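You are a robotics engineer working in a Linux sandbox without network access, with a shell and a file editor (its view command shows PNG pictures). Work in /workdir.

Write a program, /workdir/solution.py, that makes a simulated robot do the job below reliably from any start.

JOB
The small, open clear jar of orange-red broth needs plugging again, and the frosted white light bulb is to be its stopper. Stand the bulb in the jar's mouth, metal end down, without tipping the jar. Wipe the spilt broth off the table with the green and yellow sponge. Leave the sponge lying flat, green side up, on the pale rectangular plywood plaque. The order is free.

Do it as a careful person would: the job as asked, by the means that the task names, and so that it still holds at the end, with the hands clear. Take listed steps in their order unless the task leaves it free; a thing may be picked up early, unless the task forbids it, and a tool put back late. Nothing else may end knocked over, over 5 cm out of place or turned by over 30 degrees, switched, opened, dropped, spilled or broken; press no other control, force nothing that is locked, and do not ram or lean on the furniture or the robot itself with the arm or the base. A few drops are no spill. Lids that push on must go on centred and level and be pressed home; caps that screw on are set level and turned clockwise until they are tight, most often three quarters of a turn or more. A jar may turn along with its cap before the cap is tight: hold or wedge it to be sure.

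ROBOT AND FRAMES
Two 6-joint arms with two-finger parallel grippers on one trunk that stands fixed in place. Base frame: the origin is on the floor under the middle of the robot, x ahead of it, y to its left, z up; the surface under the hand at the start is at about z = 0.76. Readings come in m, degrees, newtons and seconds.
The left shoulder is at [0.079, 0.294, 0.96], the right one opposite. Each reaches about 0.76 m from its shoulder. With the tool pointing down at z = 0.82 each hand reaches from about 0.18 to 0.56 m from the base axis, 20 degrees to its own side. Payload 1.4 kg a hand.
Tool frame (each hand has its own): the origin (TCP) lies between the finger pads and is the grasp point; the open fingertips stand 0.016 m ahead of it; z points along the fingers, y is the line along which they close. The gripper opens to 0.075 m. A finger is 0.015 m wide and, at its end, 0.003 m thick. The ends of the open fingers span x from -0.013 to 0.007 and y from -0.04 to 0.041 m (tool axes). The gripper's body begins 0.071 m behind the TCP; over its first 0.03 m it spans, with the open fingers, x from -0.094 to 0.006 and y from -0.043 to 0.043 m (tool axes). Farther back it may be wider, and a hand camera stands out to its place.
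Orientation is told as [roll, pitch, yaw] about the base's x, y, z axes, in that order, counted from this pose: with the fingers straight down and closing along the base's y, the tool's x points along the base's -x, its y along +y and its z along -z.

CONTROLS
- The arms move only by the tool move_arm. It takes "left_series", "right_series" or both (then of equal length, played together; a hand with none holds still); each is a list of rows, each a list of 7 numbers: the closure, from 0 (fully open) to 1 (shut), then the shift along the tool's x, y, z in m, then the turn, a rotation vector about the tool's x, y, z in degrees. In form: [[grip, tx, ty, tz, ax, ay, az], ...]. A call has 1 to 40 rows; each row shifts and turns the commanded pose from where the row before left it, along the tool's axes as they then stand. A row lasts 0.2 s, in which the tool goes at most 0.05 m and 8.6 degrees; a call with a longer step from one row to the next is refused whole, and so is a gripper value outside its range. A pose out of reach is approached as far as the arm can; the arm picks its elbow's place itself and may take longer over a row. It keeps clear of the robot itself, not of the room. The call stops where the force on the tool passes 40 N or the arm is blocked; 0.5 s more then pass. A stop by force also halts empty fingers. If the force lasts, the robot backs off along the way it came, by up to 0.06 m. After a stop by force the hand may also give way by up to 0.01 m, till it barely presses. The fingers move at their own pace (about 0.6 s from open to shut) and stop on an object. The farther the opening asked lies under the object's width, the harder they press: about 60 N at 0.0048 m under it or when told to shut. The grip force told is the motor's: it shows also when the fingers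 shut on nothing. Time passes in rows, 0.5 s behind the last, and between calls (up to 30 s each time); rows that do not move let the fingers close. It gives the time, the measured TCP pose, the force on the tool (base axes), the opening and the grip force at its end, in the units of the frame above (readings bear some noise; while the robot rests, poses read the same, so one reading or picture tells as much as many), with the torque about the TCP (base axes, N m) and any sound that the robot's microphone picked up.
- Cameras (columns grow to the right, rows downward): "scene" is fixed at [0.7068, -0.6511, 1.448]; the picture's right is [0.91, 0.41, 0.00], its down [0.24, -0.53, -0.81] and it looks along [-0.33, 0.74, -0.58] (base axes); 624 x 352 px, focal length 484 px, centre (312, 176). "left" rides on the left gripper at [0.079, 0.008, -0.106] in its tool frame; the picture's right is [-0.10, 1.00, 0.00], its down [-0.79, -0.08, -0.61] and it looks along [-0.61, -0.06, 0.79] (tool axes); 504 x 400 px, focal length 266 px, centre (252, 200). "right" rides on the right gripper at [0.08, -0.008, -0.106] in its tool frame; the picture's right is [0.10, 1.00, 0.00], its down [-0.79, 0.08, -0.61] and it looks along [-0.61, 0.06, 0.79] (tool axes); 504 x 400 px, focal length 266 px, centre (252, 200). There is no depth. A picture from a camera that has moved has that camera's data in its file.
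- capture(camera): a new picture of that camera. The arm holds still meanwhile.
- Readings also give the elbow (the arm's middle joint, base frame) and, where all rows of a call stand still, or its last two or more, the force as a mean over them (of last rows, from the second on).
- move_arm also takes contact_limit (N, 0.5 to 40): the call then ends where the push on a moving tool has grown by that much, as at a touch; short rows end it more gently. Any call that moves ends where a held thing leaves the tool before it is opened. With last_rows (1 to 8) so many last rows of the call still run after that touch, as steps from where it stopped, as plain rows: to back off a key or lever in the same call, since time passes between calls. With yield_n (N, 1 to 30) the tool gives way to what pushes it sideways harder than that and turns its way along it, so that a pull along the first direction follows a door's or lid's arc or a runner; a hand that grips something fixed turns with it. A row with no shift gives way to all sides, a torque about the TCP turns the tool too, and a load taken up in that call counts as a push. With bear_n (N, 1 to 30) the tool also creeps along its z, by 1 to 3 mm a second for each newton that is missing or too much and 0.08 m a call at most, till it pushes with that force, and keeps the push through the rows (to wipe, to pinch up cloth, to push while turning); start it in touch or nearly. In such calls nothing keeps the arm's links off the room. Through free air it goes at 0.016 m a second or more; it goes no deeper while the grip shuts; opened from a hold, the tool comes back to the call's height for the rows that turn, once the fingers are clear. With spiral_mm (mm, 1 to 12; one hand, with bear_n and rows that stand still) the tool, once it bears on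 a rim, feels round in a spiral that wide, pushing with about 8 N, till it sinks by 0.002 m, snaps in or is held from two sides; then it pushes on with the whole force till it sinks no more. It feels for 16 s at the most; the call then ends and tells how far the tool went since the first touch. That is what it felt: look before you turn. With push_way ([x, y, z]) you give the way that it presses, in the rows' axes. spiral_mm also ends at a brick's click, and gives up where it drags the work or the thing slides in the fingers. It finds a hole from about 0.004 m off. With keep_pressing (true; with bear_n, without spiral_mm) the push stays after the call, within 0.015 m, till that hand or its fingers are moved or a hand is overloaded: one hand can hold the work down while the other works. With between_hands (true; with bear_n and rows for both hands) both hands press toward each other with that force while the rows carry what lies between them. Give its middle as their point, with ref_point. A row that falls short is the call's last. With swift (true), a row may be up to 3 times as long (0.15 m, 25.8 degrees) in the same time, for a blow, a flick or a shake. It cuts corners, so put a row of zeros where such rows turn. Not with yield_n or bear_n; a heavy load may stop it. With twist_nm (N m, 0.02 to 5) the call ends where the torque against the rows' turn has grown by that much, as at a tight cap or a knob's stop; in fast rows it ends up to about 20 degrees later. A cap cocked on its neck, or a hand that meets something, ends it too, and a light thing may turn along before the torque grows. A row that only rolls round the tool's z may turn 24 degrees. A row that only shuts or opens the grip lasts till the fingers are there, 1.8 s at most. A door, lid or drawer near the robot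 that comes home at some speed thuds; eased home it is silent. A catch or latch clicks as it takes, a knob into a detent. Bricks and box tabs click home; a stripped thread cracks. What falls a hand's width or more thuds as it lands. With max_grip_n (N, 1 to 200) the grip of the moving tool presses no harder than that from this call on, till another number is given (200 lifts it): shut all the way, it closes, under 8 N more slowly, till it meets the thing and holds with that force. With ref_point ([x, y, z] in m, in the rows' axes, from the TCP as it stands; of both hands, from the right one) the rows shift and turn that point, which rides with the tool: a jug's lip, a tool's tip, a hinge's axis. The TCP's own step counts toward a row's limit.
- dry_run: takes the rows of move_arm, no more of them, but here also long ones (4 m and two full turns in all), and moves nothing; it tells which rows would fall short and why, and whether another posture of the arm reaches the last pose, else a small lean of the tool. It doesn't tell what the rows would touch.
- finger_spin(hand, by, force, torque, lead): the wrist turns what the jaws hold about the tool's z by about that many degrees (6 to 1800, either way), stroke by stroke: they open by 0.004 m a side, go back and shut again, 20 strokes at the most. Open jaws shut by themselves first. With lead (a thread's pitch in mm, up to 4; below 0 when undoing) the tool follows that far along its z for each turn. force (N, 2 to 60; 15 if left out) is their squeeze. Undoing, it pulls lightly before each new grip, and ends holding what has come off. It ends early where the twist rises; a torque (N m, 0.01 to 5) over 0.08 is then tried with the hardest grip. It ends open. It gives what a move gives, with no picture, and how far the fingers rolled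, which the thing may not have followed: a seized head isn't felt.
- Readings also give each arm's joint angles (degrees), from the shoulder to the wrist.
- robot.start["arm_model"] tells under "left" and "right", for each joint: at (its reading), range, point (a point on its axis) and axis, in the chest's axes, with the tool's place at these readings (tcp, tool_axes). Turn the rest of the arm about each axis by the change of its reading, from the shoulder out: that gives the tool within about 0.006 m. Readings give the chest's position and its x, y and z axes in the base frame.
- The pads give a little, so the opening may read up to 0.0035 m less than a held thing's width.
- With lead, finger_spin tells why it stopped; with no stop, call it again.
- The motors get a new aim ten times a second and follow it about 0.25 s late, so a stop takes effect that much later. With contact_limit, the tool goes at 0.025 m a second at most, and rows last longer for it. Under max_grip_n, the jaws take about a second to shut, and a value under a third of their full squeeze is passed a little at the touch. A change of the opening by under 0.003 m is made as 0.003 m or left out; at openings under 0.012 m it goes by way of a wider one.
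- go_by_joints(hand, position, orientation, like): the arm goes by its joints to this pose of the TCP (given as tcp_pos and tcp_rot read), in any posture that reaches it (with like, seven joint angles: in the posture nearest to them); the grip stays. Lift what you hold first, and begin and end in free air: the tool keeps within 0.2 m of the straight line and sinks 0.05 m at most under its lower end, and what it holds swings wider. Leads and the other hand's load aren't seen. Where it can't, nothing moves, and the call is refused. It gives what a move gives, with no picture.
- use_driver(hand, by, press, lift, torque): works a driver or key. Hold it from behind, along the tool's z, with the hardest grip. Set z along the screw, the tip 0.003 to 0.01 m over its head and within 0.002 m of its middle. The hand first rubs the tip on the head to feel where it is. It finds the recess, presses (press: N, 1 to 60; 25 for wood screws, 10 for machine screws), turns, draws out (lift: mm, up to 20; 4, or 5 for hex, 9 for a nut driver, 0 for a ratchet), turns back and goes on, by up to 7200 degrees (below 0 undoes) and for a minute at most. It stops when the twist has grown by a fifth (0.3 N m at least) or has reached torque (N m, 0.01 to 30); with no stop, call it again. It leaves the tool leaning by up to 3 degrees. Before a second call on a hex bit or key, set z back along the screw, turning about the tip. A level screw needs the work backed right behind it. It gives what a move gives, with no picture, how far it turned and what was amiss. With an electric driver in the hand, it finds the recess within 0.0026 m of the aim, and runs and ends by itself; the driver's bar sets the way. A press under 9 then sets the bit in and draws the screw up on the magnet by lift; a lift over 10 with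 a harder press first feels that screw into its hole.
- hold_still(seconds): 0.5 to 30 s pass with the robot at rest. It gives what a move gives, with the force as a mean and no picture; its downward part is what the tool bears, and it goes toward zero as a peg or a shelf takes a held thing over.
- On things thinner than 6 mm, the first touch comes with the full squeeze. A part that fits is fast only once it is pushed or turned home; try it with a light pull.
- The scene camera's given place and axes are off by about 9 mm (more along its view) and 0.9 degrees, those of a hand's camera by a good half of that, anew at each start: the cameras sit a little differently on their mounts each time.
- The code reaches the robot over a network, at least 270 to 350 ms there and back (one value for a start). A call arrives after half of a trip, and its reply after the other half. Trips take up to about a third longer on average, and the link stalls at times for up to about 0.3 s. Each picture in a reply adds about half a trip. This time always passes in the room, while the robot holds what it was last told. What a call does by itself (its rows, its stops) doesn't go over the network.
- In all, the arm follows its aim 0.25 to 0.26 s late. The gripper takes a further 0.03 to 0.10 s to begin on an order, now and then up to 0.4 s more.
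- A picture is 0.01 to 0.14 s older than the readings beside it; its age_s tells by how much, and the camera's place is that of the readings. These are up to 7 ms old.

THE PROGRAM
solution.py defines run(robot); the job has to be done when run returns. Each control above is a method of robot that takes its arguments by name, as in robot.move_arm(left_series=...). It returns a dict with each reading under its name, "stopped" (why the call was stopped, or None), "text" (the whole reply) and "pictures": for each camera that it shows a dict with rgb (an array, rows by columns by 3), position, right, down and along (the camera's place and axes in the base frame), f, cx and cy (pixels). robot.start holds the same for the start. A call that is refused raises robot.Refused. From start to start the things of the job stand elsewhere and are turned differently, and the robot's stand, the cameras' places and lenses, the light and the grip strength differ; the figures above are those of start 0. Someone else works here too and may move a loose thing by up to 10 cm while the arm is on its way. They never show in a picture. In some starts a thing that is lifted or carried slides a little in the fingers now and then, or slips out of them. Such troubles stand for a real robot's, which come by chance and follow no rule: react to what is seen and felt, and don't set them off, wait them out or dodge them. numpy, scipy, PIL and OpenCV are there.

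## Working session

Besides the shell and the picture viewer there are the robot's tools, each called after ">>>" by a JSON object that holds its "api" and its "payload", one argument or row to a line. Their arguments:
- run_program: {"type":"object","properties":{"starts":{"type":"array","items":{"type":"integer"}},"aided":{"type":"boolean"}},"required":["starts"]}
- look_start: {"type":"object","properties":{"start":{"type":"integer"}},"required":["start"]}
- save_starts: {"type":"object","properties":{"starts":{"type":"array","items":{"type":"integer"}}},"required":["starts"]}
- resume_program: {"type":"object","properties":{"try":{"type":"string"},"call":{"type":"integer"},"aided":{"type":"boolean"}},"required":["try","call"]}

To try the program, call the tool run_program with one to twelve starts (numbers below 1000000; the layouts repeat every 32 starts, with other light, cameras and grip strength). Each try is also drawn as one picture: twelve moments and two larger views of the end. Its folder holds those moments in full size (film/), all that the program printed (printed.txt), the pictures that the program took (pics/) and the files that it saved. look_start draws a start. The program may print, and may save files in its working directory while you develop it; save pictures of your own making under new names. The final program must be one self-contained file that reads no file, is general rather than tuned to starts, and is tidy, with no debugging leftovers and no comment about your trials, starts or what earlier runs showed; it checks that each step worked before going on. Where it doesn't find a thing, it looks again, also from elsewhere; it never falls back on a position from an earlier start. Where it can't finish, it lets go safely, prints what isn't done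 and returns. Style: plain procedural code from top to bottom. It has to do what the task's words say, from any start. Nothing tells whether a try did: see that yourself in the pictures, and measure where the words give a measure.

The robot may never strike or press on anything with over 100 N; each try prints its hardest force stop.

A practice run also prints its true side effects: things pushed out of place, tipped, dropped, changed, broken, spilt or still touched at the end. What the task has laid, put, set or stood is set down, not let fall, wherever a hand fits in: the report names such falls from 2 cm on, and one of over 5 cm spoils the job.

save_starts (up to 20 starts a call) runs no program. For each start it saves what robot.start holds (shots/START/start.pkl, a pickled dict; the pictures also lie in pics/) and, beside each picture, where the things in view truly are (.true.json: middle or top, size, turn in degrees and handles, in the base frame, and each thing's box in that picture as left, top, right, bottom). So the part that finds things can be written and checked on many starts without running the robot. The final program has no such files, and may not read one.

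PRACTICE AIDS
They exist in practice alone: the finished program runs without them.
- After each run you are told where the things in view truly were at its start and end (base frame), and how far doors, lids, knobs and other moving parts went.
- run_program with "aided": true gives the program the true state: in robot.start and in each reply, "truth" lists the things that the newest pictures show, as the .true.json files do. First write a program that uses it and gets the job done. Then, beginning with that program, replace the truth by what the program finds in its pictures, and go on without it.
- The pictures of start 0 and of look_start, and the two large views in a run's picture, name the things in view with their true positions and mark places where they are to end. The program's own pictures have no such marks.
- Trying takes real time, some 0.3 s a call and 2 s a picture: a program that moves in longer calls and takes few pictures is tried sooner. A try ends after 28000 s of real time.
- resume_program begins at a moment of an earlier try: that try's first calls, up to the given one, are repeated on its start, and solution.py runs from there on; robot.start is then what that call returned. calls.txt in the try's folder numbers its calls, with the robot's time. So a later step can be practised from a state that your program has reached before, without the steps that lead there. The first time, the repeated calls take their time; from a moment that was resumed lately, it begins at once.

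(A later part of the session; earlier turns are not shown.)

```bash
cd /workdir; cat dev/parts/2_see.py
```

```text
# ---------------------------------------------------------------- pictures

def given_camera(picture):
    axes = np.stack([picture["right"], picture["down"], picture["along"]], 1)
    return assemble(Rotation.from_matrix(axes).as_matrix(), picture["position"])


def ramp(values, low, high):
    return np.clip((values - low) / (high - low), 0, 1)


def colour_maps(rgb):
    """Soft masks of the things' colours, and smooth maps in which edges are measured."""
    smooth = cv2.GaussianBlur(rgb.astype(np.float32), (0, 0), 0.7) + 1
    r, g, b = cv2.split(smooth)
    redness = cv2.GaussianBlur(r - 1.7 * g + 0.7 * b, (0, 0), 0.8)
    wood = (g < 0.7 * r) & (b < g) & (r > 40)
    wood_redness = np.median(redness[wood]) if wood.sum() > 500 else 30.0
    neutral = ramp(g / r, 0.70, 0.82) * ramp(g / r, 1.30, 1.18)
    bright = neutral * ramp(b / g, 0.50, 0.66) * ramp(g, 60, 110)
    over_glare = cv2.morphologyEx(g, cv2.MORPH_TOPHAT, np.ones((45, 45), np.uint8))
    return {"green": ramp((g - np.maximum(r, b)) / (g + 10), 0.03, 0.14),
            "pale": neutral * ramp(b / g, 0.42, 0.54) * ramp(b / g, 0.93, 0.84) * ramp(g, 70, 110),
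            "white": neutral * ramp(b / g, 0.76, 0.86) * ramp(g, 45, 80),
            "bright": bright, "narrow": bright * ramp(over_glare, 35, 65),
            "red": ramp(redness / wood_redness, 1.4, 2.0),
            "redness": redness / wood_redness,
            "table": ((g < 0.95 * r) & (r > 35)).astype(np.float32),
            "dark": -100 * np.log(np.maximum(r, g) + 20),
            "grey": ramp((b + 8) / (r + 8), 0.55, 0.72),
            "light": g, "blue": b, "greenness": g - r, "colour": smooth}


def make_shot(world, camera, picture):
    shot = {"camera": camera, "given": given_camera(picture), "maps": colour_maps(picture["rgb"]),
            "f": picture["f"], "centre": np.array([picture["cx"], picture["cy"]]) - 0.5}
    if camera in HANDS:
        tool = shot["given"] @ np.linalg.inv(world["mounts"][camera])
        shot["joints"] = joints_for(world["arms"][camera], tool)[0]
    return shot


def take_shot(world, camera):
    return make_shot(world, camera, world["robot"].capture(camera=camera)["pictures"][camera])


def true_mount(world, hand, errors):
    return world["mounts"][hand] @ nudge(errors[ERRORS[hand, "mount"]])


def true_camera(world, shot, errors):
    name = shot["camera"]
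    if name == "scene":
        return shot["given"] @ nudge(errors[ERRORS["scene"]])
    return true_tool(world["arms"][name], shot["joints"], errors, name) @ true_mount(
        world, name, errors)


def project(shot, camera, points):
    """Pixels of points, and the pixels per metre there."""
    local = (points - camera[:3, 3]) @ camera[:3, :3]
    scale = shot["f"] / np.maximum(local[..., 2:], 0.01)
    return local[..., :2] * scale + shot["centre"], scale


def sample(image, pixels):
    """The image's values at pixels; NaN outside it."""
    flat = pixels.reshape(-1, 2).astype(np.float32)
    padded = np.vstack([flat, np.zeros((-len(flat) % 1000, 2), np.float32)]).reshape(-1, 1000, 2)
    values = cv2.remap(image, padded, None, cv2.INTER_LINEAR, borderValue=[np.nan] * 3)
    return values.reshape(-1, *image.shape[2:])[:len(flat)].reshape(pixels.shape[:-1] + image.shape[2:])


# ---------------------------------------------------------------- outlines
# An outline is a row of short strokes (n, 2, 3) that run anticlockwise round
# the thing as the camera sees it.

def strokes_along(corners, counts, margin):
    """Strokes on the lines between corners, which keep a margin (m) from them."""
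    strokes = []
    for a, b, count in zip(corners[:-1], corners[1:], counts):
        way, length = unit(b - a), np.linalg.norm(b - a)
        gap = min(margin, length / 4)
        middles = a + np.linspace(gap, length - gap, count)[:, None] * way
        strokes.append(np.stack([middles - 0.0005 * way, middles + 0.0005 * way], 1))
    return np.concatenate(strokes)


def rectangle(size, counts, margin):
    corners = np.array([[1, -1, 0], [1, 1, 0], [-1, 1, 0], [-1, -1, 0], [1, -1, 0]])
    return strokes_along(corners * size / 2, counts * 2, margin)


def arc(radius, first, last, count):
    return radius * heading(np.linspace(first, last, count)[:, None] + [-1.0, 1.0])


SHAPES = {"sponge": rectangle(SPONGE_SIZE, (7, 10), 0.011),
          "plaque": rectangle(PLAQUE_SIZE, (7, 10), 0.005),
          "stick": rectangle(STICK_SIZE, (3, 9), 0.008),
          "jar": arc(RING_RADIUS, 0, 348, 30),
          "bulb": arc(GLOBE_RADIUS, -80, 80, 28)}
FINGER = strokes_along(FINGER_OUTLINE, (6, 10, 3, 5, 10), 0.003)
FINGERS = np.concatenate([FINGER, FINGER[:, ::-1] * [1, -1, 1]])

# For each thing: the mask of its colour, and the map that falls at its edge.
LOOKS = {"sponge": ("green", "greenness"), "plaque": ("pale", "light"),
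         "stick": ("narrow", "light"), "jar": ("bright", "light"), "bulb": ("white", "blue"),
         "whole bulb": ("grey", "colour"), "fingers": ("dark", "dark")}


def neck_outline(frames, eye):
    """The two sides of a bulb's neck, and the line where its metal end begins."""
    toward, up = (eye - frames[..., :3, 3])[..., None, :], frames[..., None, :3, 2]
    side = unit(np.cross(toward, up))
    front = np.cross(up, side)
    height, radius = NECK.T[..., None]
    flare = np.gradient(NECK[:, 1], NECK[:, 0])[:, None]
    cosine = ((radius + flare * (np.sum(toward * up, -1, keepdims=True) - height))
              / np.sum(toward * front, -1, keepdims=True)).clip(-1, 1)
    parts = []
    for sign in (1, -1):
        outward = cosine * front + sign * np.sqrt(1 - cosine**2) * side
        parts.append((height * up + radius * outward, -sign * (up + flare * outward)))
    cosine, sine, _ = heading(np.linspace(-45, 45, 6)).T[..., None]
    parts.append((METAL_BEGINS * up + radius[0] * (cosine * front + sine * side),
                  sine * front - cosine * side))
    strokes = [np.stack([middles - 0.0005 * ways, middles + 0.0005 * ways], -2) for middles, ways in parts]
    return np.concatenate(strokes, -3) + frames[..., None, None, :3, 3]


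def outline(name, frames, eye):
    """The outlines (..., n, 2, 3) of a thing at these frames, seen from the eye."""
    if name == "whole bulb":
        return np.concatenate([outline("bulb", frames, eye), neck_outline(frames, eye)], -3)
    shape = SHAPES[name]
    if name == "bulb":
        toward = eye - frames[..., :3, 3]
        distance = np.linalg.norm(toward, axis=-1, keepdims=True)
        side = unit(np.cross(toward, frames[..., :3, 2]))
        axes = np.stack([np.cross(side, toward / distance), side, toward / distance], -1)
        sine = np.minimum(GLOBE_RADIUS / distance, 0.9)
        frames = assemble(axes * np.sqrt(1 - sine**2)[..., None],
                          frames[..., :3, 3] + toward * sine**2)
    strokes = carry(frames, shape.reshape(-1, 3)).reshape(frames.shape[:-2] + shape.shape)
    if name == "sponge":
        up = frames[..., None, :3, 2]
        outward = np.cross(strokes[..., 1, :] - strokes[..., 0, :], up)
        side_shows = np.sum(outward * (eye - strokes[..., 0, :]), -1, keepdims=True) > 0
        strokes = strokes - (side_shows * up * SPONGE_GREEN)[..., None, :]
    return strokes


def draw(shot, camera, strokes):
    """The strokes' middles and outward normals in the picture, and its scale there."""
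    pixels, scale = project(shot, camera, strokes)
    way = unit(pixels[..., 1, :] - pixels[..., 0, :])
    return pixels.mean(-2), way[..., ::-1] * [-1, 1], scale[..., 0, :]


def agreement(shot, camera, name, strokes, slack):
    """For each stroke, how clearly the thing's colour lies inside it only."""
    middles, normals, scale = draw(shot, camera, strokes)
    mask = shot["maps"][LOOKS[name][0]]
    step = normals * np.maximum(slack * scale, 1.8)
    if name == "jar":
        step = normals * (max(slack, 0.004) * scale + 1.2)
        inside = np.fmax.reduce([sample(mask, middles + k * step) for k in (-0.35, 0, 0.35)])
        outside = (sample(mask, middles + step) + sample(mask, middles - step)) / 2
    elif name == "whole bulb":
        colour = shot["maps"]["colour"]
        change = np.linalg.norm(sample(colour, middles - step) - sample(colour, middles + step), axis=-1)
        inside, outside = sample(mask, middles - step) * ramp(change, 10, 60), 0
    else:
        inside, outside = sample(mask, middles - step), sample(mask, middles + step)
    if name == "stick":
        inside = inside * sample(shot["maps"]["table"], middles + 1.5 * step)
    return np.nan_to_num(inside - outside).clip(-0.3, 1)


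def rate_poses(shot, camera, name, poses, slack):
    """How well a thing at each of these poses fits the picture, from 0 to 1."""
    strokes = outline(name, frame_of(poses), camera[:3, 3])
    score = agreement(shot, camera, name, strokes, slack).mean(-1)
    if name == "jar":
        broth = poses[:, :3] - UP * (RING_HEIGHT - BROTH_HEIGHT)
        red = sample(shot["maps"]["red"], project(shot, camera, broth)[0])
        score = score * (0.6 + 0.4 * np.nan_to_num(red, nan=0.7))
    return score


def resting_places(world, name, step):
    """The places where a thing's origin can be while it rests."""
    things = world["things"]
    places = grid(*[np.arange(*limits, step) for limits in WORK_AREA], [TABLE])
    if name == "bulb" and world["bulb lifted"]:
        heights = np.full(len(places), GLOBE_RADIUS)
        for holder, height in (("cup", GLOBE_IN_CUP), ("jar", JAR_HEIGHT + SEATED)):
            heights[near(places, things[holder], 0.056)] = np.nan
            heights[near(places, things[holder], 0.008)] = height
    else:
        heights = {"sponge": SPONGE_SIZE[2], "plaque": PLAQUE_SIZE[2], "stick": STICK_SIZE[2],
                   "jar": RING_HEIGHT, "bulb": GLOBE_IN_CUP}[name]
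    if name == "sponge" and "plaque" in things:
        heights = heights + PLAQUE_SIZE[2] * near(places, things["plaque"], 0.045)
    places[:, 2] += heights
    return places[np.isfinite(places[:, 2])]


def familiarity(world, name, poses):
    """What speaks for poses near the one where the thing was seen last."""
    return 0.3 * near(poses, world["things"].get(name, np.full(6, np.inf)))


def search(world, shot, camera, name):
    """Where in the work area a resting thing fits the picture best, and how well."""
    is_round = name in ("jar", "bulb")
    step = 0.003 if is_round else 0.007
    places = resting_places(world, name, step)
    probes = places[:, None] + (SHAPES[name][::6, 0] if name == "jar" else np.zeros((1, 3)))
    colour = sample(shot["maps"][LOOKS[name][0]], project(shot, camera, probes)[0])
    places = np.pad(places[np.nan_to_num(colour).mean(1) > 0.35], ((0, 0), (0, 3)))
    if not len(places):
        return np.zeros(6), 0.0
    yaws = [0] if is_round else np.arange(0, 180, 6 if name == "stick" else 12)
    poses = (places[:, None] + np.outer(yaws, np.eye(6)[3])).reshape(-1, 6)
    scores = np.concatenate([rate_poses(shot, camera, name, part, step)
                             for part in np.array_split(poses, 1 + len(poses) // 4000)])
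    rough = poses[np.argsort(scores + familiarity(world, name, poses))[-4:]]
    shifts = np.linspace(-step, step, 7)
    around = grid(shifts, shifts, [0], [0] if is_round else np.arange(-8, 9, 2), [0], [0])
    poses = (rough[:, None] + around).reshape(-1, 6)
    scores = rate_poses(shot, camera, name, poses, 0.003)
    best = np.argmax(scores + np.repeat(familiarity(world, name, rough), len(around)))
    return poses[best], scores[best]


def home_in(rate, spread):
    """The unknowns that rate best, sought by ever finer random tries round zero."""
    chance, best = np.random.default_rng(0), np.zeros((1, len(spread)))
    for size, slack in ((1.0, 0.012), (0.5, 0.008), (0.25, 0.005), (0.12, 0.003)):
        tries = best[:, None] + size * np.array(spread) * chance.normal(
            size=(len(best), 2400 // len(best), len(spread)))
        tries = np.vstack([best, *tries])
        best = tries[np.argsort(rate(tries, slack) - 0.01 * np.sum((tries / spread)**2, 1))[-12:]]
    return best[-1]


def find_edges(shot, name, middles, normals, scale, reach):
    """How far (px) the picture's edge lies outside each stroke; NaN where none is near."""
    width = max(1.0, 0.002 * float(np.median(scale))) if name == "jar" else 0.8
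    taps = np.arange(-round(10 * width), round(10 * width) + 1) / (4 * width)
    kernel = np.exp(-taps**2 / 2) * (1 - taps**2 if name == "jar" else -taps)
    kernel -= kernel.mean()
    offsets = np.arange(-4 * reach - len(taps) // 2, 4 * reach + len(taps) // 2 + 1) / 4
    profiles = sample(shot["maps"][LOOKS[name][1]],
                      middles[:, None] + offsets[:, None] * normals[:, None])
    windows = np.lib.stride_tricks.sliding_window_view(profiles, len(taps), axis=1)
    strength = np.nan_to_num(windows @ kernel) * 2 / np.abs(kernel).sum()
    if strength.ndim == 3:
        strength = np.linalg.norm(strength, axis=2)
    best = strength.argmax(1)
    found = (strength.max(1) > 10) & (best > 0) & (best < 8 * reach)
    return np.where(found, best / 4 - reach, np.nan)


def fit_outlines(drawings, guess, spread, reaches, first=None):
    """Adjust unknowns, known to within a covariance, till their outlines lie on the edges.

    drawings(unknowns) lists (shot, name, drawn outline).  Returns the unknowns,
    their new covariance and for each outline the share of it that was met.
    """
    def middles_of(unknowns):
        return np.concatenate([drawn[0] for _, _, drawn in drawings(unknowns)])

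    prior = np.linalg.inv(spread)
    unknowns = np.array(guess if first is None else first, float)
    steps = np.diag(np.sqrt(np.diag(spread)) * 1e-3)
    for reach in reaches:
        now = drawings(unknowns)
        middles, normals = (np.concatenate([drawn[k] for _, _, drawn in now]) for k in (0, 1))
        parts = [find_edges(shot, name, *drawn, reach) for shot, name, drawn in now]
        gaps = np.concatenate(parts)
        if reach != 3:
            slopes = np.stack([np.sum((middles_of(unknowns + step) - middles) * normals, 1)
                               / step.sum() for step in steps], 1)
        change = np.zeros(len(unknowns))
        for _ in range(6):
            left = gaps - slopes @ change
            weights = np.nan_to_num(1 / (1 + (left / max(0.6, reach / 3))**2)**2)
            information = prior + slopes.T @ (weights[:, None] * slopes)
            change = np.linalg.solve(information, prior @ (guess - unknowns)
                                     + slopes.T @ (weights * np.nan_to_num(gaps)))
        unknowns = unknowns + change
    met = np.abs(np.nan_to_num(gaps - slopes @ change, nan=9.0)) < 1.0
    shares = [part.mean() for part in np.split(met, np.cumsum([len(p) for p in parts])[:-1])]
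    return unknowns, np.linalg.inv(information), shares


# ---------------------------------------------------------------- calibration

def calibrate_mount(world, shot):
    """Find how a hand's camera sits on its mount, from the open fingers in its picture."""
    hand = shot["camera"]
    mount, part = world["mounts"][hand], ERRORS[hand, "mount"]
    shifts = grid(*[np.arange(-0.016, 0.0161, 0.002)] * 3)
    middles, normals, _ = draw(shot, mount, FINGERS - (shifts @ mount[:3, :3].T)[:, None, None])
    dark = shot["maps"]["dark"]
    contrast = sample(dark, middles - 3 * normals) - sample(dark, middles + 3 * normals)
    first = np.append(shifts[np.nan_to_num(contrast).clip(-10, 40).mean(1).argmax()], [0, 0, 0])
    error, spread, (share,) = fit_outlines(
        lambda error: [(shot, "fingers", draw(shot, mount @ nudge(error), FINGERS))],
        np.zeros(6), world["spread"][part, part], (4, 2, 2), first)
    if share > 0.5:
        world["errors"][part], world["spread"][part, part] = error, spread
    return share > 0.5


def align(world, shot, poses):
    """The play in a hand's joints that lays things at these poses on its picture."""
    hand, errors = shot["camera"], world["errors"]
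    tool = true_tool(world["arms"][hand], shot["joints"], errors, hand)
    camera = true_camera(world, shot, errors)
    outlines = {name: outline(name, frame_of(pose), camera[:3, 3]) for name, pose in poses.items()}

    def rate(plays, slack):
        back = tool @ np.linalg.inv(tool @ assemble(
            Rotation.from_rotvec(plays[:, 3:]).as_matrix(), plays[:, :3]))
        return sum(agreement(shot, camera, name, carry(back, strokes.reshape(-1, 3)).reshape(
            -1, *strokes.shape), slack).mean(-1).clip(0)**2 for name, strokes in outlines.items())

    return home_in(rate, [0.008] * 3 + [0.015 if hand in world["aligned"] else 0.06] * 3)


def refine(world, sightings, poses, placed, first_errors):
    """Fit the things' poses and the calibration together to the pictures that show them.

    Only the things that were placed anew may shift far.  Returns the poses, the
    errors, their covariance, and for each sighting the share that was met.
    """
    shots = {shot["camera"]: shot for shot, _, _ in sightings}
    names = sorted({name for _, name, _ in sightings})
    count = len(world["errors"])

    def poses_in(unknowns):
        shifts = unknowns[count:].reshape(-1, 4)
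        return {name: poses[name] + np.append(shift, [0, 0]) for name, shift in zip(names, shifts)}

    def drawings(unknowns):
        cameras = {name: true_camera(world, shot, unknowns) for name, shot in shots.items()}
        frames = dict(zip(names, frame_of(list(poses_in(unknowns).values()))))
        return [(shot, name, draw(shot, cameras[shot["camera"]], outline(
            name, frames[name], cameras[shot["camera"]][:3, 3])[shown]))
                for shot, name, shown in sightings]

    loose = np.ravel([[0.03, 0.03, 0.0005, 6.0] if name in placed else [0.002, 0.002, 0.0005, 1.0]
                      for name in names])
    unknowns, spread, shares = fit_outlines(
        drawings, np.pad(world["errors"], (0, len(loose))),
        block_diag(world["spread"], np.diag(np.square(loose))),
        (8, 6, 4, 3, 2, 2), np.pad(first_errors, (0, len(loose))))
    return poses_in(unknowns), unknowns[:count], spread[:count, :count], shares


def recalibrate(world, scene, errors, spread):
    """Take on a new calibration; what is known of the table keeps its place in the scene picture."""
    old, new = (true_camera(world, scene, each) for each in (world["errors"], errors))
    for places in (*world["things"].values(), world["spill"], world["wet area"]):
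        if places is not None:
            rays = (places[..., :3] - old[:3, 3]) @ old[:3, :3] @ new[:3, :3].T
            places[..., :3] = new[:3, 3] + rays * (places[..., 2:3] - new[2, 3]) / rays[..., 2:]
    world["errors"], world["spread"] = errors, spread


def loosen(world, hand):
    """Forget the play in a hand's joints, which differs from pose to pose."""
    play = ERRORS[hand, "play"]
    world["errors"][play], world["spread"][play, :], world["spread"][:, play] = 0, 0, 0
    world["spread"][play, play] = np.diag(PLAY**2)


def spot_things(world, shots, names):
    """First guesses: the things' poses, the errors, and (shot, name, which strokes show).

    A thing that shows well is placed anew, and their names are returned too; one
    that is largely hidden is only looked for where it was.  From afar, the bulb
    outside its cup is not told from the empty cup or the arms, so it is left to
    a hand's camera.
    """
    poses = {name: world["things"][name] for name in names if name in world["things"]}
    errors, merits, placed, whole = world["errors"].copy(), {}, set(), {}
    for shot in shots:
        if shot["camera"] in HANDS and poses:
            errors[ERRORS[shot["camera"], "play"]] = align(world, shot, poses)
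        camera = true_camera(world, shot, errors)
        for name in names:
            if name == "bulb" and world["bulb lifted"] and shot["camera"] == "scene":
                continue
            pose, score = search(world, shot, camera, name)
            if score > SHOWS_WHOLLY:
                whole[shot["camera"], name] = pose
            merit = min(score, SHOWS_WHOLLY) + familiarity(world, name, pose)
            if merit >= merits.get(name, SHOWS_WELL):
                merits[name] = merit
                poses[name] = pose if score >= SHOWS_WELL else world["things"][name]
                placed = placed | {name} if score >= SHOWS_WELL else placed - {name}
    sightings = []
    for shot in shots:
        camera = true_camera(world, shot, errors)
        for name, pose in poses.items():
            own = whole.get((shot["camera"], name), pose)
            strokes = outline(name, frame_of(own if near(own, pose) else pose), camera[:3, 3])
            shown = agreement(shot, camera, name, strokes, 0.004) > 0.3
            if shown.mean() > SHOWS_PARTLY:
                sightings.append((shot, name, shown))
    return poses, errors, sightings, placed


def read_shots(world, shots):
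    """Measure the things that stand in these pictures: the scene's first, then a hand's.

    Returns the names of those that show.
    """
    for shot in shots[1:]:
        loosen(world, shot["camera"])
    held = [thing["name"] for thing in world["held"].values() if thing]
    poses, errors, sightings, placed = spot_things(
        world, shots, [name for name in SHAPES if name not in held])
    while sightings:
        fitted, new_errors, spread, shares = refine(world, sightings, poses, placed, errors)
        if min(shares) >= 0.5:
            recalibrate(world, shots[0], new_errors, spread)
            world["things"].update(fitted)
            break
        del sightings[int(np.argmin(shares))]
    for shot in shots:
        shot["shows"] = {name for source, name, _ in sightings if source is shot}
    if "bulb" in world["things"] and not world["bulb lifted"]:
        world["things"]["cup"] = world["things"]["bulb"].copy()
    if len(shots) > 1 and len(shots[0]["shows"] & shots[1]["shows"]) > 1:
        world["aligned"].add(shots[1]["camera"])
    return {name for _, name, _ in sightings}


def fit_held_bulb(world, shot):
    """How the bulb lies in the hand that took this picture, and the share of it that was met."""
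    hand = shot["camera"]
    camera = POINTING_DOWN @ true_mount(world, hand, world["errors"])
    offset = world["held"][hand]["offset"]

    def offsets(slides):
        turns = Rotation.from_rotvec(slides[..., 3:]).as_matrix()
        return assemble(turns @ offset[:3, :3], offset[:3, 3] + slides[..., :3])

    def strokes(slides):
        return outline("whole bulb", offsets(slides), camera[:3, 3])

    spread = np.array([0.006, 0.001, 0.006, 0.05, 0.15, 0.05])
    found = home_in(lambda slides, slack: agreement(
        shot, camera, "whole bulb", strokes(slides), slack / 2).mean(-1), spread)
    fits = [fit_outlines(lambda slide: [(shot, "whole bulb", draw(shot, camera, strokes(slide)))],
                         np.zeros(6), np.diag(spread**2), (5, 4, 3, 2, 2), first)
            for first in (np.zeros(6), found)]
    slide, _, (share,) = max(fits, key=lambda fit: fit[2][0])
    return offsets(slide), share


# ---------------------------------------------------------------- the spill

def hidden_by_jar(world, eye, points):
    """Whether the broth in the jar stands between the eye and points of the table."""
    if "jar" not in world["things"]:
        return np.zeros(len(points), bool)
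    shares = np.linspace(0, BROTH_HEIGHT + 0.015, 8) / (eye[2] - TABLE)
    sights = points[:, None] + shares[:, None] * (eye - points)[:, None]
    distances = np.linalg.norm((sights - world["things"]["jar"][:3])[..., :2], axis=-1)
    return distances.min(1) < JAR_RADIUS + 0.008


def redness_of_table(world, shot, points):
    """How red points of the table are beside its wood; NaN where they don't show."""
    camera = true_camera(world, shot, world["errors"])
    pixels = project(shot, camera, points)[0]
    shows = (sample(shot["maps"]["table"], pixels) > 0.5) & ~hidden_by_jar(
        world, camera[:3, 3], points)
    return np.where(shows, sample(shot["maps"]["redness"], pixels), np.nan)


def find_spill(world, shots):
    """Points of the largest puddle that these pictures show, or None."""
    axes = [np.arange(*limits, 0.002) for limits in WORK_AREA]
    points = grid(*axes, [TABLE])
    maps = np.array([redness_of_table(world, shot, points) for shot in shots])
    redness = np.nansum(maps, 0) / np.isfinite(maps).sum(0).clip(1)
    wet = (redness > 1.5).reshape(len(axes[0]), -1).astype(np.uint8)
    wet = cv2.morphologyEx(wet, cv2.MORPH_OPEN, np.ones((3, 3), np.uint8))
    wet = cv2.morphologyEx(wet, cv2.MORPH_CLOSE, np.ones((5, 5), np.uint8))
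    count, labels, stats, _ = cv2.connectedComponentsWithStats(wet)
    if count < 2 or stats[1:, cv2.CC_STAT_AREA].max() < 150:
        return None
    return points[labels.ravel() == 1 + stats[1:, cv2.CC_STAT_AREA].argmax()]
```

```bash
cd /workdir; cat dev/parts/3_move.py
```

```text
# ---------------------------------------------------------------- moving

def hand_frame(world, hand):
    """Where the hand truly is, as a frame whose angles are those of a pose."""
    arm = world["arms"][hand]
    joints = joints_for(arm, read_tool(world["reply"], hand))[0]
    return true_tool(arm, joints, world["errors"], hand) @ POINTING_DOWN


def hand_pose(world, hand):
    return pose_of(hand_frame(world, hand))


def joints_to_read(world, hand, frames):
    """What the joints read when the hand truly is at these frames, and the spare reach."""
    errors = world["errors"]
    tools = frames @ POINTING_DOWN @ np.linalg.inv(nudge(errors[ERRORS[hand, "play"]]))
    joints, spare = joints_for(world["arms"][hand], tools)
    return joints - errors[ERRORS[hand, "joints"]], spare


def between(poses, stride):
    """Poses on straight lines through these, at most a stride (m) or 5 degrees apart."""
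    path = [np.array(poses[0], float)]
    for pose in poses[1:]:
        change = pose - path[-1]
        count = max(np.linalg.norm(change[:3]) / stride, np.abs(change[3:]).sum() / 5, 1)
        path += list(path[-1] + np.linspace(0, 1, int(np.ceil(count)) + 1)[1:, None] * change)


def apart(poses, pose):
    """How far poses lie from a pose, with 5 degrees counted as a centimetre."""
    return np.linalg.norm((poses - pose) * [1, 1, 1, 0.002, 0.002, 0.002], axis=-1)


def feels_held(world, hand):
    """Whether the fingers' width and force fit the thing that the hand should hold."""
    width, force = (world["reply"][hand + key] for key in ("_gripper_width", "_finger_force"))
    if world["held"][hand]["name"] == "bulb":
        return width > 0.02 and force > 4
    return force > 1.5


def send(world, hand, rows, **options):
    """Play rows of shifts and turns at the hand's present closure; says if all were played."""
    rows = [[world["grip"][hand], *map(float, row)] for row in rows]
    for first in range(0, len(rows), 40):
        world["reply"] = world["robot"].move_arm(
            **{hand + "_series": rows[first:first + 40]}, **options)
        stopped = world["reply"]["stopped"]
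        if stopped and "left the tool" not in stopped:
            raise Setback(stopped)
        if world["held"][hand] and not feels_held(world, hand):
            raise Setback(f"the {world['held'][hand]['name']} slipped out of the hand")
        if "out of reach" in world["reply"]["text"]:
            world["barred"][hand].append(hand_pose(world, hand))
            raise Setback("the arm cannot go there")
        if stopped:
            return False
    return True


def lead_against_friction(world, hand, joints):
    """Joints along a path, each ahead of itself by as much as friction holds it back."""
    leads = [world["lead"][hand]]
    for step in np.diff(joints, axis=0):
        leads.append(np.clip(leads[-1] + 10 * step, -DRAG, DRAG))
    world["lead"][hand] = leads[-1]
    return joints + leads


def glide(world, hand, poses, stride=0.03, **options):
    """Move the hand through poses.  A soft thing that eases in the grip only delays it."""
    path = between([hand_pose(world, hand), *poses], stride)
    for _ in range(4):
        joints = joints_to_read(world, hand, frame_of(path))[0]
        if "bear_n" not in options:
            joints = lead_against_friction(world, hand, joints)
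        tools = tool_at(world["arms"][hand], joints)
        steps = np.linalg.inv(tools[:-1]) @ tools[1:]
        turns = Rotation.from_matrix(steps[:, :3, :3]).as_rotvec(degrees=True)
        if send(world, hand, [*np.hstack([steps[:, :3, 3], turns]), np.zeros(6)], **options):
            return
        pose = hand_pose(world, hand)
        reached = apart(path, pose).argmin()
        path = between([pose, *path[min(reached + 1, len(path) - 1):]], stride)
    raise Setback("the hand keeps being stopped")


def settle(world, hand, pose, tolerance=0.003):
    """Make up for the sag and friction of the soft joints."""
    for _ in range(4):
        miss = pose - hand_pose(world, hand)
        if np.linalg.norm(miss[:3]) < tolerance and np.abs(miss[3:]).max() < 2:
            return
        glide(world, hand, [pose], 0.01)


def creep(world, hand, pose, tolerance=0.003):
    """Go straight to a pose in short stretches, each of which corrects the one before."""
    for stop in between([hand_pose(world, hand), pose], 0.022)[1:]:
        glide(world, hand, [stop], 0.008)
    settle(world, hand, pose, tolerance)
    if np.linalg.norm((pose - hand_pose(world, hand))[:3]) > 0.012:
        raise Setback("something is in the hand's way")


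def set_grip(world, hand, closure, **options):
    world["grip"][hand] = closure
    send(world, hand, np.zeros((3, 6)), **options)
    return world["reply"][hand + "_gripper_width"]


# ---------------------------------------------------------------- planning

def shifted(poses, up=0.0, back=0.0, aside=0.0):
    """Poses moved up, back against their yaw, and to their left."""
    poses = np.array(poses, float)
    yaw = poses[..., 3]
    poses[..., :3] += up * UP - back * heading(yaw) + aside * heading(yaw + 90)
    return poses


def bearing(world, hand, place):
    """The yaw of a place as seen from an arm's base."""
    x, y = place[:2] - world["arms"][hand]["base"][:2]
    return np.degrees(np.arctan2(y, x))


def posts_of(name, pose):
    """A thing as upright cylinders: x, y, radius, top."""
    x, y, z = pose[:3]
    if name == "jar":
        return [[x, y, JAR_RADIUS, TABLE + JAR_HEIGHT]]
    if name == "cup":
        return [[x, y, CUP_RADIUS, TABLE + CUP_HEIGHT]]
    if name == "bulb":
        return [[x, y, GLOBE_RADIUS, z + GLOBE_RADIUS]]
    half, count, radius = {"sponge": (0.022, 3, 0.035), "plaque": (0.026, 3, 0.043),
                           "stick": (0.068, 15, -0.005)}[name]
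    return [[*(pose[:3] + along * heading(pose[3]))[:2], radius, z]
            for along in np.linspace(-half, half, count)]


def balls_of(held):
    """The gripper and what it holds as balls, in the hand's frame."""
    if not held:
        return GRIPPER
    if held["name"] == "sponge":
        sole = np.pad(SHAPES["sponge"][:, 0] - UP * SPONGE_SIZE[2], ((0, 0), (0, 1)))
        balls = np.vstack([sole, grid([-0.03, 0, 0.03], [-0.016, 0, 0.016], [-0.014], [0.017])])
    else:
        balls = np.array([[0, 0, 0, GLOBE_RADIUS], [0, 0, -0.035, 0.017], [0, 0, -0.064, 0.014]])
    return np.vstack([GRIPPER, np.hstack([carry(held["offset"], balls[:, :3]), balls[:, 3:]])])


def room(world, hand, poses, held=None, ignore=()):
    """How much room (m) is left at poses: to the things, and to the arm's own limits."""
    frames = frame_of(poses)
    joints, spare = joints_to_read(world, hand, frames)
    limits = world["arms"][hand]["limits"]
    leeway = np.minimum(joints - limits[:, 0], limits[:, 1] - joints).min(-1)
    least = np.minimum(spare, 0.12 * leeway)
    for pose in world["barred"][hand]:
        least = np.minimum(least, apart(poses, pose) - 0.03)
    balls = balls_of(held)
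    x, _, z = np.moveaxis(carry(tool_at(world["arms"][hand], joints) @ POINTING_DOWN, balls[:, :3]), -1, 0)
    gaps = np.minimum(x, np.maximum(x - CROSSBAR_FRONT, z - CROSSBAR_TOP))
    least = np.minimum(least, (gaps - balls[:, 3]).min(-1))
    centres = carry(frames, balls[:, :3])[..., None, :]
    for name, pose in world["things"].items():
        if name not in ignore and not (held and name == held["name"]):
            posts = np.array(posts_of(name, pose))
            aside = np.linalg.norm(centres[..., :2] - posts[:, :2], axis=-1) - posts[:, 2]
            above = centres[..., 2] - posts[:, 3]
            gaps = np.hypot(aside.clip(0), above.clip(0)) + np.maximum(aside, above).clip(None, 0)
            least = np.minimum(least, (gaps - balls[:, 3:]).min((-2, -1)))
    return least


def choose(world, hand, poses, stations, costs, held=None, ignore=()):
    """The best of these poses and its merit: the room round it less its cost (m).

    stations lists shifts (up, back) from the pose at which the hand has to fit too.
    """
    least = np.min([room(world, hand, shifted(poses, *station), held, ignore)
                    for station in [(0, 0), *stations]], 0).clip(None, AMPLE)
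    merits = least - costs - 0.1 * (least < 0.004)
    return poses[merits.argmax()], merits.max()


def share_in_view(world, hand, poses, points):
    """For each pose, the share of these points that the hand's camera sees past the hand."""
    camera = POINTING_DOWN @ true_mount(world, hand, world["errors"])
    balls = balls_of(world["held"][hand])[len(CAMERA_BALLS):]
    centres = carry(np.linalg.inv(camera), balls[:, :3])
    widths = np.arcsin(balls[:, 3].clip(0.012) / np.linalg.norm(centres, axis=1))
    rays = unit(carry(np.linalg.inv(frame_of(poses) @ camera), points))
    in_picture = np.all(np.abs(rays[..., :2]) < rays[..., 2:] * [0.88, 0.69], -1)
    return np.mean(in_picture & np.all(rays @ unit(centres).T < np.cos(widths), -1), -1)


def choose_view(world, hand, pose, points):
    """A pose near this one, with room round it, from which the hand's camera sees the points."""
    options = grid([0.07, 0.1, 0.13, 0.16], np.arange(-0.03, 0.16, 0.03),
                   np.arange(-0.12, 0.13, 0.03), [-25, 0, 25])
    poses = shifted(np.tile(pose, (len(options), 1)), *options.T[:3, :, None])
    poses[:, 3] += options[:, 3]
    costs = (0.05 * (1 - share_in_view(world, hand, poses, points))
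             + 0.05 * np.linalg.norm(options[:, :3], axis=1) + 0.00005 * np.abs(options[:, 3]))
    return choose(world, hand, poses, [(-0.01, 0)], costs, world["held"][hand])[0]


def travel(world, hand, goal):
    """Go to a pose by the best of several ways up, across and down."""
    start, held = hand_pose(world, hand), world["held"][hand]
    balls, base = balls_of(held), world["arms"][hand]["base"]

    def over(pose, height, drawn_in):
        inward = unit((base - pose[:3]) * [1, 1, 0])
        return pose + np.append(drawn_in * inward + UP * max(0, height - pose[2]), np.zeros(3))

    def cost(route):
        path = between([start, *route], 0.015)
        steps = np.diff(path[:, :3], axis=0)
        lowest = (carry(frame_of(path), balls[:, :3])[..., 2] - balls[:, 3]).min(1)
        low_way = np.linalg.norm(steps[:, :2], axis=1) @ ramp(lowest[1:], OVER_ALL, OVER_ALL - 0.05)
        tight = (1 - room(world, hand, path, held) / AMPLE).clip(0)
        return np.sum(tight**2) + np.linalg.norm(steps, axis=1).sum() + 2.5 * low_way

    routes = [[goal]] + [[over(start, height, first), over(goal, height, last), goal]
                         for height, first, last in grid(np.arange(0.85, 1.02, 0.03), *[[0, 0.06]] * 2)]
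    glide(world, hand, min(routes, key=cost), 0.02 if held else 0.03)
```

```bash
cd /workdir; cat dev/parts/4_job.py
```

```text
# ---------------------------------------------------------------- looking

def holds(world, hand, name):
    return world["held"][hand] is not None and world["held"][hand]["name"] == name


def check_grip(world, shot):
    """Make sure that the hand which took this picture holds the bulb, and see how."""
    offset, share = fit_held_bulb(world, shot)
    if share < 0.45:
        raise Setback("the bulb does not show in the hand")
    world["held"][shot["camera"]]["offset"] = offset


def look(world, hand):
    """Look with the scene camera and a hand's; returns the shots."""
    shots = [take_shot(world, "scene"), take_shot(world, hand)]
    read_shots(world, shots)
    if holds(world, hand, "bulb"):
        check_grip(world, shots[1])
    return shots


def seen_in(shots):
    return set().union(*[shot["shows"] for shot in shots])


def look_around(world, hand, names):
    """Look from place to place till the hand is calibrated and these things have been seen."""
    missing, least = set(names), 1 if hand in world["aligned"] else 2
    for count, view in enumerate(VIEWS[hand], 1):
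        travel(world, hand, view)
        missing -= seen_in(look(world, hand))
        if count >= least and hand in world["aligned"] and not missing:
            return
    raise Unfinished(f"could not find the {' or '.join(missing) or 'way of the camera'}")


def close_in(world, hand, name, plan, views):
    """Near a thing by way of ever closer views; returns the pose at which to work on it.

    plan() gives that pose, and each of views(pose) the pose for a look.
    """
    work, stage = plan(), 0
    for _ in range(12):
        view = views[stage](work)
        travel(world, hand, view)
        settle(world, hand, view, 0.008)
        seen = name in seen_in(look(world, hand))
        if not seen:
            look_around(world, hand, [name])
        before, work = work, plan()
        change = np.abs(work - before)
        if not seen or change[:3].max() > 0.04:
            stage = 0
        elif change[:3].max() < 0.012 and change[3:].max() < 11:
            stage += 1
        if stage == len(views):
            return work
    raise Unfinished(f"could not get at the {name}")


def release(world, hand, way_out):
    """Open the hand, and leave by way of these shifts (up, back)."""
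    pose = hand_pose(world, hand)
    world["held"][hand] = None
    set_grip(world, hand, 0.0)
    glide(world, hand, [shifted(pose, *shift) for shift in way_out], 0.01)


# ---------------------------------------------------------------- the sponge

def sponge_in_hand(tilt):
    hand = frame_of([0, 0, -SPONGE_GRIP_DEPTH, 0, tilt, 0])
    return {"name": "sponge", "offset": np.linalg.inv(hand), "tilt": tilt}


def plan_strokes(world, held):
    """A sideways stroke from beside the spill across most of it: its ends and its merit."""
    spill, z = world["spill"], TABLE + SPONGE_SIZE[2] - SPONGE_GRIP_DEPTH
    middle = spill.mean(0)
    options = grid(np.arange(-60, 61, 10), np.arange(-0.03, 0.031, 0.005), [-1, 1], [0.02, 0.03, 0.04])
    yaws, (_, back, side, beyond) = bearing(world, "left", middle) + options[:, 0], options.T[..., None]
    along = np.abs(heading(yaws) @ (spill - middle).T + back)
    across = side * (heading(yaws + 90) @ (spill - middle).T)
    before = across.max(1, keepdims=True) + SPONGE_SIZE[1] / 2
    inside = np.minimum(SPONGE_SIZE[0] / 2 - along, 0.02 + beyond + across)
    poses = np.array([[*middle[:2], z, yaw, held["tilt"], 0] for yaw in yaws])
    stops = np.stack([shifted(poses, 0, back, side * aside)
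                      for aside in (before, -beyond, before + 0.015, 0)], 1)
    least = room(world, "left", stops, held).min(1).clip(None, AMPLE)
    merits = (least - 0.1 * (least < 0.004) - 0.1 * (1 - ramp(inside, 0, 0.014).mean(1))
              - 0.00015 * np.abs(options[:, 0]) + 0.1 * options[:, 3] + 0.25 * options[:, 1])
    return stops[merits.argmax(), :2], merits.max()


def plan_laying(world, held):
    """The hand's pose for laying the sponge on the plaque, lengthwise if it can, and its merit."""
    plaque = world["things"]["plaque"]
    z = plaque[2] + SPONGE_SIZE[2] - SPONGE_GRIP_DEPTH + SPONGE_BULGE
    yaws = wrap(plaque[3] + np.arange(0, 360, 10))
    poses = np.array([[*plaque[:2], z, yaw, held["tilt"], 0] for yaw in yaws])
    costs = (0.00015 * np.abs(wrap(yaws - plaque[3], 180))
             + 0.00001 * np.abs(yaws - bearing(world, "left", plaque)))
    return choose(world, "left", poses, [(0.03, 0), (0.07, 0.02)], costs, held, ["plaque"])


def plan_sponge_grip(world):
    """A grip across the sponge, at a tilt that also suits the spill and the plaque."""
    sponge = world["things"]["sponge"]
    poses = np.array([[*(sponge[:3] - UP * SPONGE_GRIP_DEPTH), wrap(sponge[3] + turn), tilt, 0]
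                      for turn, tilt in grid([0, 180], [0, 10, 20, 30, 40])])
    costs = 0.00002 * np.abs(poses[:, 3] - bearing(world, "left", sponge))
    for tilt in np.unique(poses[:, 4]):
        held = sponge_in_hand(tilt)
        merit = plan_laying(world, held)[1] - 0.0001 * abs(tilt - 20)
        if world["spill"] is not None:
            merit += plan_strokes(world, held)[1]
        costs[poses[:, 4] == tilt] -= merit
    return choose(world, "left", poses, [(0.05, 0), (0.1, 0.02)], costs, None, ["sponge", "plaque"])[0]


def pick_sponge(world):
    grip = close_in(world, "left", "sponge", lambda: plan_sponge_grip(world),
                    [lambda pose: shifted(pose, 0.11, 0.03), lambda pose: shifted(pose, 0.05)])
    creep(world, "left", grip)
    set_grip(world, "left", SPONGE_CLOSURE)
    world["held"]["left"] = sponge_in_hand(grip[4])
    del world["things"]["sponge"]
    creep(world, "left", shifted(grip, 0.04))


def over_spill(world):
    """A pose with the left hand on the spill."""
    middle, held = world["spill"].mean(0), world["held"]["left"]
    return np.array([*middle[:2], TABLE + SPONGE_SIZE[2], bearing(world, "left", middle),
                     held["tilt"] if held else 20, 0])


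def locate_spill(world):
    """Find the puddle from afar, then take a near look at it and at what lies round it."""
    for view in VIEWS["left"][[2, 1, 0, 5, 4]]:
        travel(world, "left", view)
        shots = look(world, "left")
        world["spill"] = find_spill(world, shots) if "jar" in seen_in(shots) else None
        if world["spill"] is None:
            continue
        pose = over_spill(world)
        around = grid(*[[-0.04, 0, 0.04]] * 2, [0]) + [*pose[:2], TABLE]
        beyond = around + 0.1 * heading(pose[3])
        travel(world, "left", choose_view(world, "left", pose, np.vstack([around, beyond])))
        world["spill"] = find_spill(world, look(world, "left"))
        if world["spill"] is not None:
            area = world["spill"][:, None] + grid(*[[-0.012, 0, 0.012]] * 2, [0])
            world["wet area"] = np.unique(area.reshape(-1, 3).round(4), axis=0)
            return
    raise Unfinished("could not find the spill")


def check_spill(world):
    """Look from near by what is left of the puddle; says whether any is."""
    area = world["wet area"]
    redness = np.full(len(area), np.nan)
    for _ in range(3):
        unseen = area[np.isnan(redness)]
        view = choose_view(world, "left", over_spill(world), unseen[::1 + len(unseen) // 40])
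        travel(world, "left", view)
        for shot in look(world, "left"):
            redness = np.fmax(redness, redness_of_table(world, shot, area))
        if np.isfinite(redness).mean() > 0.97:
            break
    wet = np.nan_to_num(redness) > 1.5
    world["spill"] = area[wet] if wet.sum() >= 5 else None
    return world["spill"] is not None


def rub(world, start, turn):
    """Press the sponge on the table at one pose and rub it to another and back, twice."""
    outward = heading(bearing(world, "left", start))
    start, turn = (pose - np.pad(WIPING_STRETCH * outward, (0, 3)) for pose in (start, turn))
    travel(world, "left", shifted(start, 0.03))
    creep(world, "left", start)
    push = -unit(UP + 0.4 * outward)
    tool = hand_frame(world, "left") @ POINTING_DOWN
    press = {"bear_n": WIPING_FORCE, "push_way": (push @ tool[:3, :3]).tolist()}
    send(world, "left", np.zeros((5, 6)), **press)
    for end in (turn, start, turn, start):
        shift = (end - hand_pose(world, "left")) * [1, 1, 0, 0, 0, 0]
        way = unit(shift)
        for _ in range(4):
            glide(world, "left", [hand_pose(world, "left") + shift], 0.012, **press)
            short = way @ (end - hand_pose(world, "left"))
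            if short < 0.005:
                break
            shift = short * way
    creep(world, "left", shifted(start, 0.045))


def wipe(world):
    """Rub the sponge to and fro over the spill till the pictures show none of it."""
    check_spill(world)
    for _ in range(5):
        if world["spill"] is None:
            return
        rub(world, *plan_strokes(world, world["held"]["left"])[0])
        check_spill(world)
    raise Unfinished("some of the spill is left")


def lay_sponge(world):
    held = world["held"]["left"]

    def beside(pose):
        plaque = carry(frame_of(world["things"]["plaque"]), SHAPES["plaque"][:, 0])
        return choose_view(world, "left", pose, plaque)

    pose = close_in(world, "left", "plaque", lambda: plan_laying(world, held)[0], [beside])
    travel(world, "left", shifted(pose, 0.05))
    look(world, "left")
    if np.linalg.norm((world["things"]["plaque"] - pose)[:2]) > 0.01:
        raise Setback("the plaque has been moved")
    creep(world, "left", pose)
    world["things"]["sponge"] = shifted(pose, SPONGE_GRIP_DEPTH - SPONGE_BULGE) * [1, 1, 1, 1, 0, 0]
    release(world, "left", [(0.04, 0), (0.08, 0.02)])


def sponge_is_on_plaque(world):
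    sponge, plaque = world["things"]["sponge"], world["things"]["plaque"]
    return np.linalg.norm((sponge - plaque)[:2]) < 0.018


def clean_up(world):
    """Wipe up the spill and lay the sponge on the plaque."""
    if not world["held"]["left"]:
        look_around(world, "left", {"sponge"} | {"plaque", "jar", "bulb"} - set(world["things"]))
        if world["wet area"] is None:
            locate_spill(world)
        pick_sponge(world)
    if world["spill"] is not None:
        wipe(world)
    lay_sponge(world)
    if "sponge" not in seen_in(look(world, "left")):
        look_around(world, "left", ["sponge"])
    if not sponge_is_on_plaque(world):
        raise Setback("the sponge is not on the plaque")
    travel(world, "left", PARKED["left"])


# ---------------------------------------------------------------- the bulb

def plan_seating(world, hand, held):
    """The hand's pose that seats the bulb in the jar's mouth, and its merit."""
    jar = world["things"]["jar"]
    options = grid(np.arange(-180, 180, 5), [0, -4, 4, -8, 8])
    mouths = frame_of([[*jar[:2], TABLE + JAR_HEIGHT, yaw, lean, 0] for yaw, lean in options])
    poses = pose_of(mouths @ assemble(np.eye(3), UP * SEATED) @ np.linalg.inv(held["offset"]))
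    costs = 0.0001 * np.abs(poses[:, 3] - bearing(world, hand, jar)) + 0.002 * np.abs(options[:, 1])
    return choose(world, hand, poses, [(0.04, 0), (0.075, 0), (0.04, 0.06)], costs, held, ["jar"])


def plan_bulb_grip(world, hand):
    """A grip round the globe, tilted enough to reach the jar, and its merit."""
    bulb = world["things"]["bulb"]
    options = grid(np.arange(-50, 51, 10), np.arange(30, 76, 5))
    poses = np.array([[*bulb[:3], bearing(world, hand, bulb) + turn, tilt, 0] for turn, tilt in options])
    poses[:, :3] = carry(frame_of(poses), -GLOBE_IN_HAND[None])[:, 0]
    costs = 0.0001 * np.abs(options[:, 0]) + 0.0002 * np.abs(options[:, 1] - 45)
    for tilt in np.unique(options[:, 1]):
        held = {"name": "bulb", "offset": frame_of([*GLOBE_IN_HAND, 0, -tilt, 0])}
        costs[options[:, 1] == tilt] -= plan_seating(world, hand, held)[1]
    return choose(world, hand, poses, [(0.03, 0.035), (0.08, 0.04), (0.09, 0)], costs, None,
                  ["bulb", "cup"])


def pick_bulb(world, hand):
    grip = close_in(world, hand, "bulb", lambda: plan_bulb_grip(world, hand)[0],
                    [lambda pose: shifted(pose, 0.12, 0.09), lambda pose: shifted(pose, 0.07, 0.045),
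                     lambda pose: shifted(pose, 0.03, 0.03)])
    creep(world, hand, grip, tolerance=0.002)
    width = set_grip(world, hand, 1.0, max_grip_n=BULB_GRIP_FORCE)
    if not -0.005 < width - 2 * GLOBE_RADIUS < 0.002:
        raise Setback("the bulb is not in the hand")
    bulb = frame_of([*world["things"].pop("bulb")[:3], grip[3], 0, 0])
    offset = np.linalg.inv(hand_frame(world, hand)) @ bulb
    offset[1, 3] = 0
    world["held"][hand] = {"name": "bulb", "offset": offset}
    world["bulb lifted"] = True
    creep(world, hand, shifted(grip, 0.045))
    glide(world, hand, [shifted(grip, 0.09)], 0.012)
    check_grip(world, take_shot(world, hand))


def seat_bulb(world, hand):
    def plan():
        return plan_seating(world, hand, world["held"][hand])[0]

    def beside(pose):
        ring = carry(frame_of(world["things"]["jar"]), SHAPES["jar"][:, 0])
        return choose_view(world, hand, pose, ring)

    pose = close_in(world, hand, "jar", plan, [beside])
    travel(world, hand, shifted(pose, 0.07))
    for height in (0.07, 0.04):
        creep(world, hand, shifted(pose, height))
        look(world, hand)
        before, pose = pose, plan()
        if np.abs(pose - before)[:3].max() > 0.008 or np.abs(pose - before)[3:].max() > 6:
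            raise Setback("the bulb is out of line with the jar")
        settle(world, hand, shifted(pose, height), 0.002)
    creep(world, hand, pose)
    world["things"]["bulb"] = np.array([*world["things"]["jar"][:2], TABLE + JAR_HEIGHT + SEATED, 0, 0, 0])
    tilt = np.radians(pose[4])
    release(world, hand, [(0.06 * np.cos(tilt), 0.06 * np.sin(tilt)), (0.08, 0.08)])


def bulb_is_in_jar(world):
    return np.linalg.norm((world["things"]["bulb"] - world["things"]["jar"])[:2]) < 0.008


def plug_jar(world):
    """Stand the bulb in the jar's mouth."""
    hand = next((hand for hand in HANDS if holds(world, hand, "bulb")), None)
    if hand is None:
        if "bulb" not in world["things"]:
            look_around(world, "right", ["bulb"])
        hand = max(HANDS, key=lambda hand: plan_bulb_grip(world, hand)[1] + 0.01 * (hand == "right"))
        look_around(world, hand, ["jar", "bulb"])
        pick_bulb(world, hand)
    seat_bulb(world, hand)
    if not {"bulb", "jar"} <= seen_in(look(world, hand)):
        look_around(world, hand, ["bulb", "jar"])
    if not bulb_is_in_jar(world):
        raise Setback("the bulb is not in the jar")
    travel(world, hand, PARKED[hand])


# ---------------------------------------------------------------- the job

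def recover(world):
    """Open the hands that hold nothing, and lift both clear of the things."""
    for hand in HANDS:
        if world["held"][hand] and not feels_held(world, hand):
            world["held"][hand] = None
        if not world["held"][hand] and world["grip"][hand]:
            set_grip(world, hand, 0.0)
        pose = hand_pose(world, hand)
        if pose[2] < 0.95:
            glide(world, hand, [shifted(pose, min(0.08, 0.96 - pose[2]))], 0.01)


def run(robot):
    world = new_world(robot)
    for hand in HANDS:
        calibrate_mount(world, make_shot(world, hand, robot.start["pictures"][hand]))
    read_shots(world, [make_shot(world, "scene", robot.start["pictures"]["scene"])])
    travel(world, "right", PARKED["right"])
    for step in (clean_up, plug_jar):
        try:
            for _ in range(4):
                try:
                    step(world)
                    break
                except Setback as trouble:
                    print(trouble)
                    recover(world)
        except (Unfinished, Setback) as trouble:
            print(trouble)
            return
```

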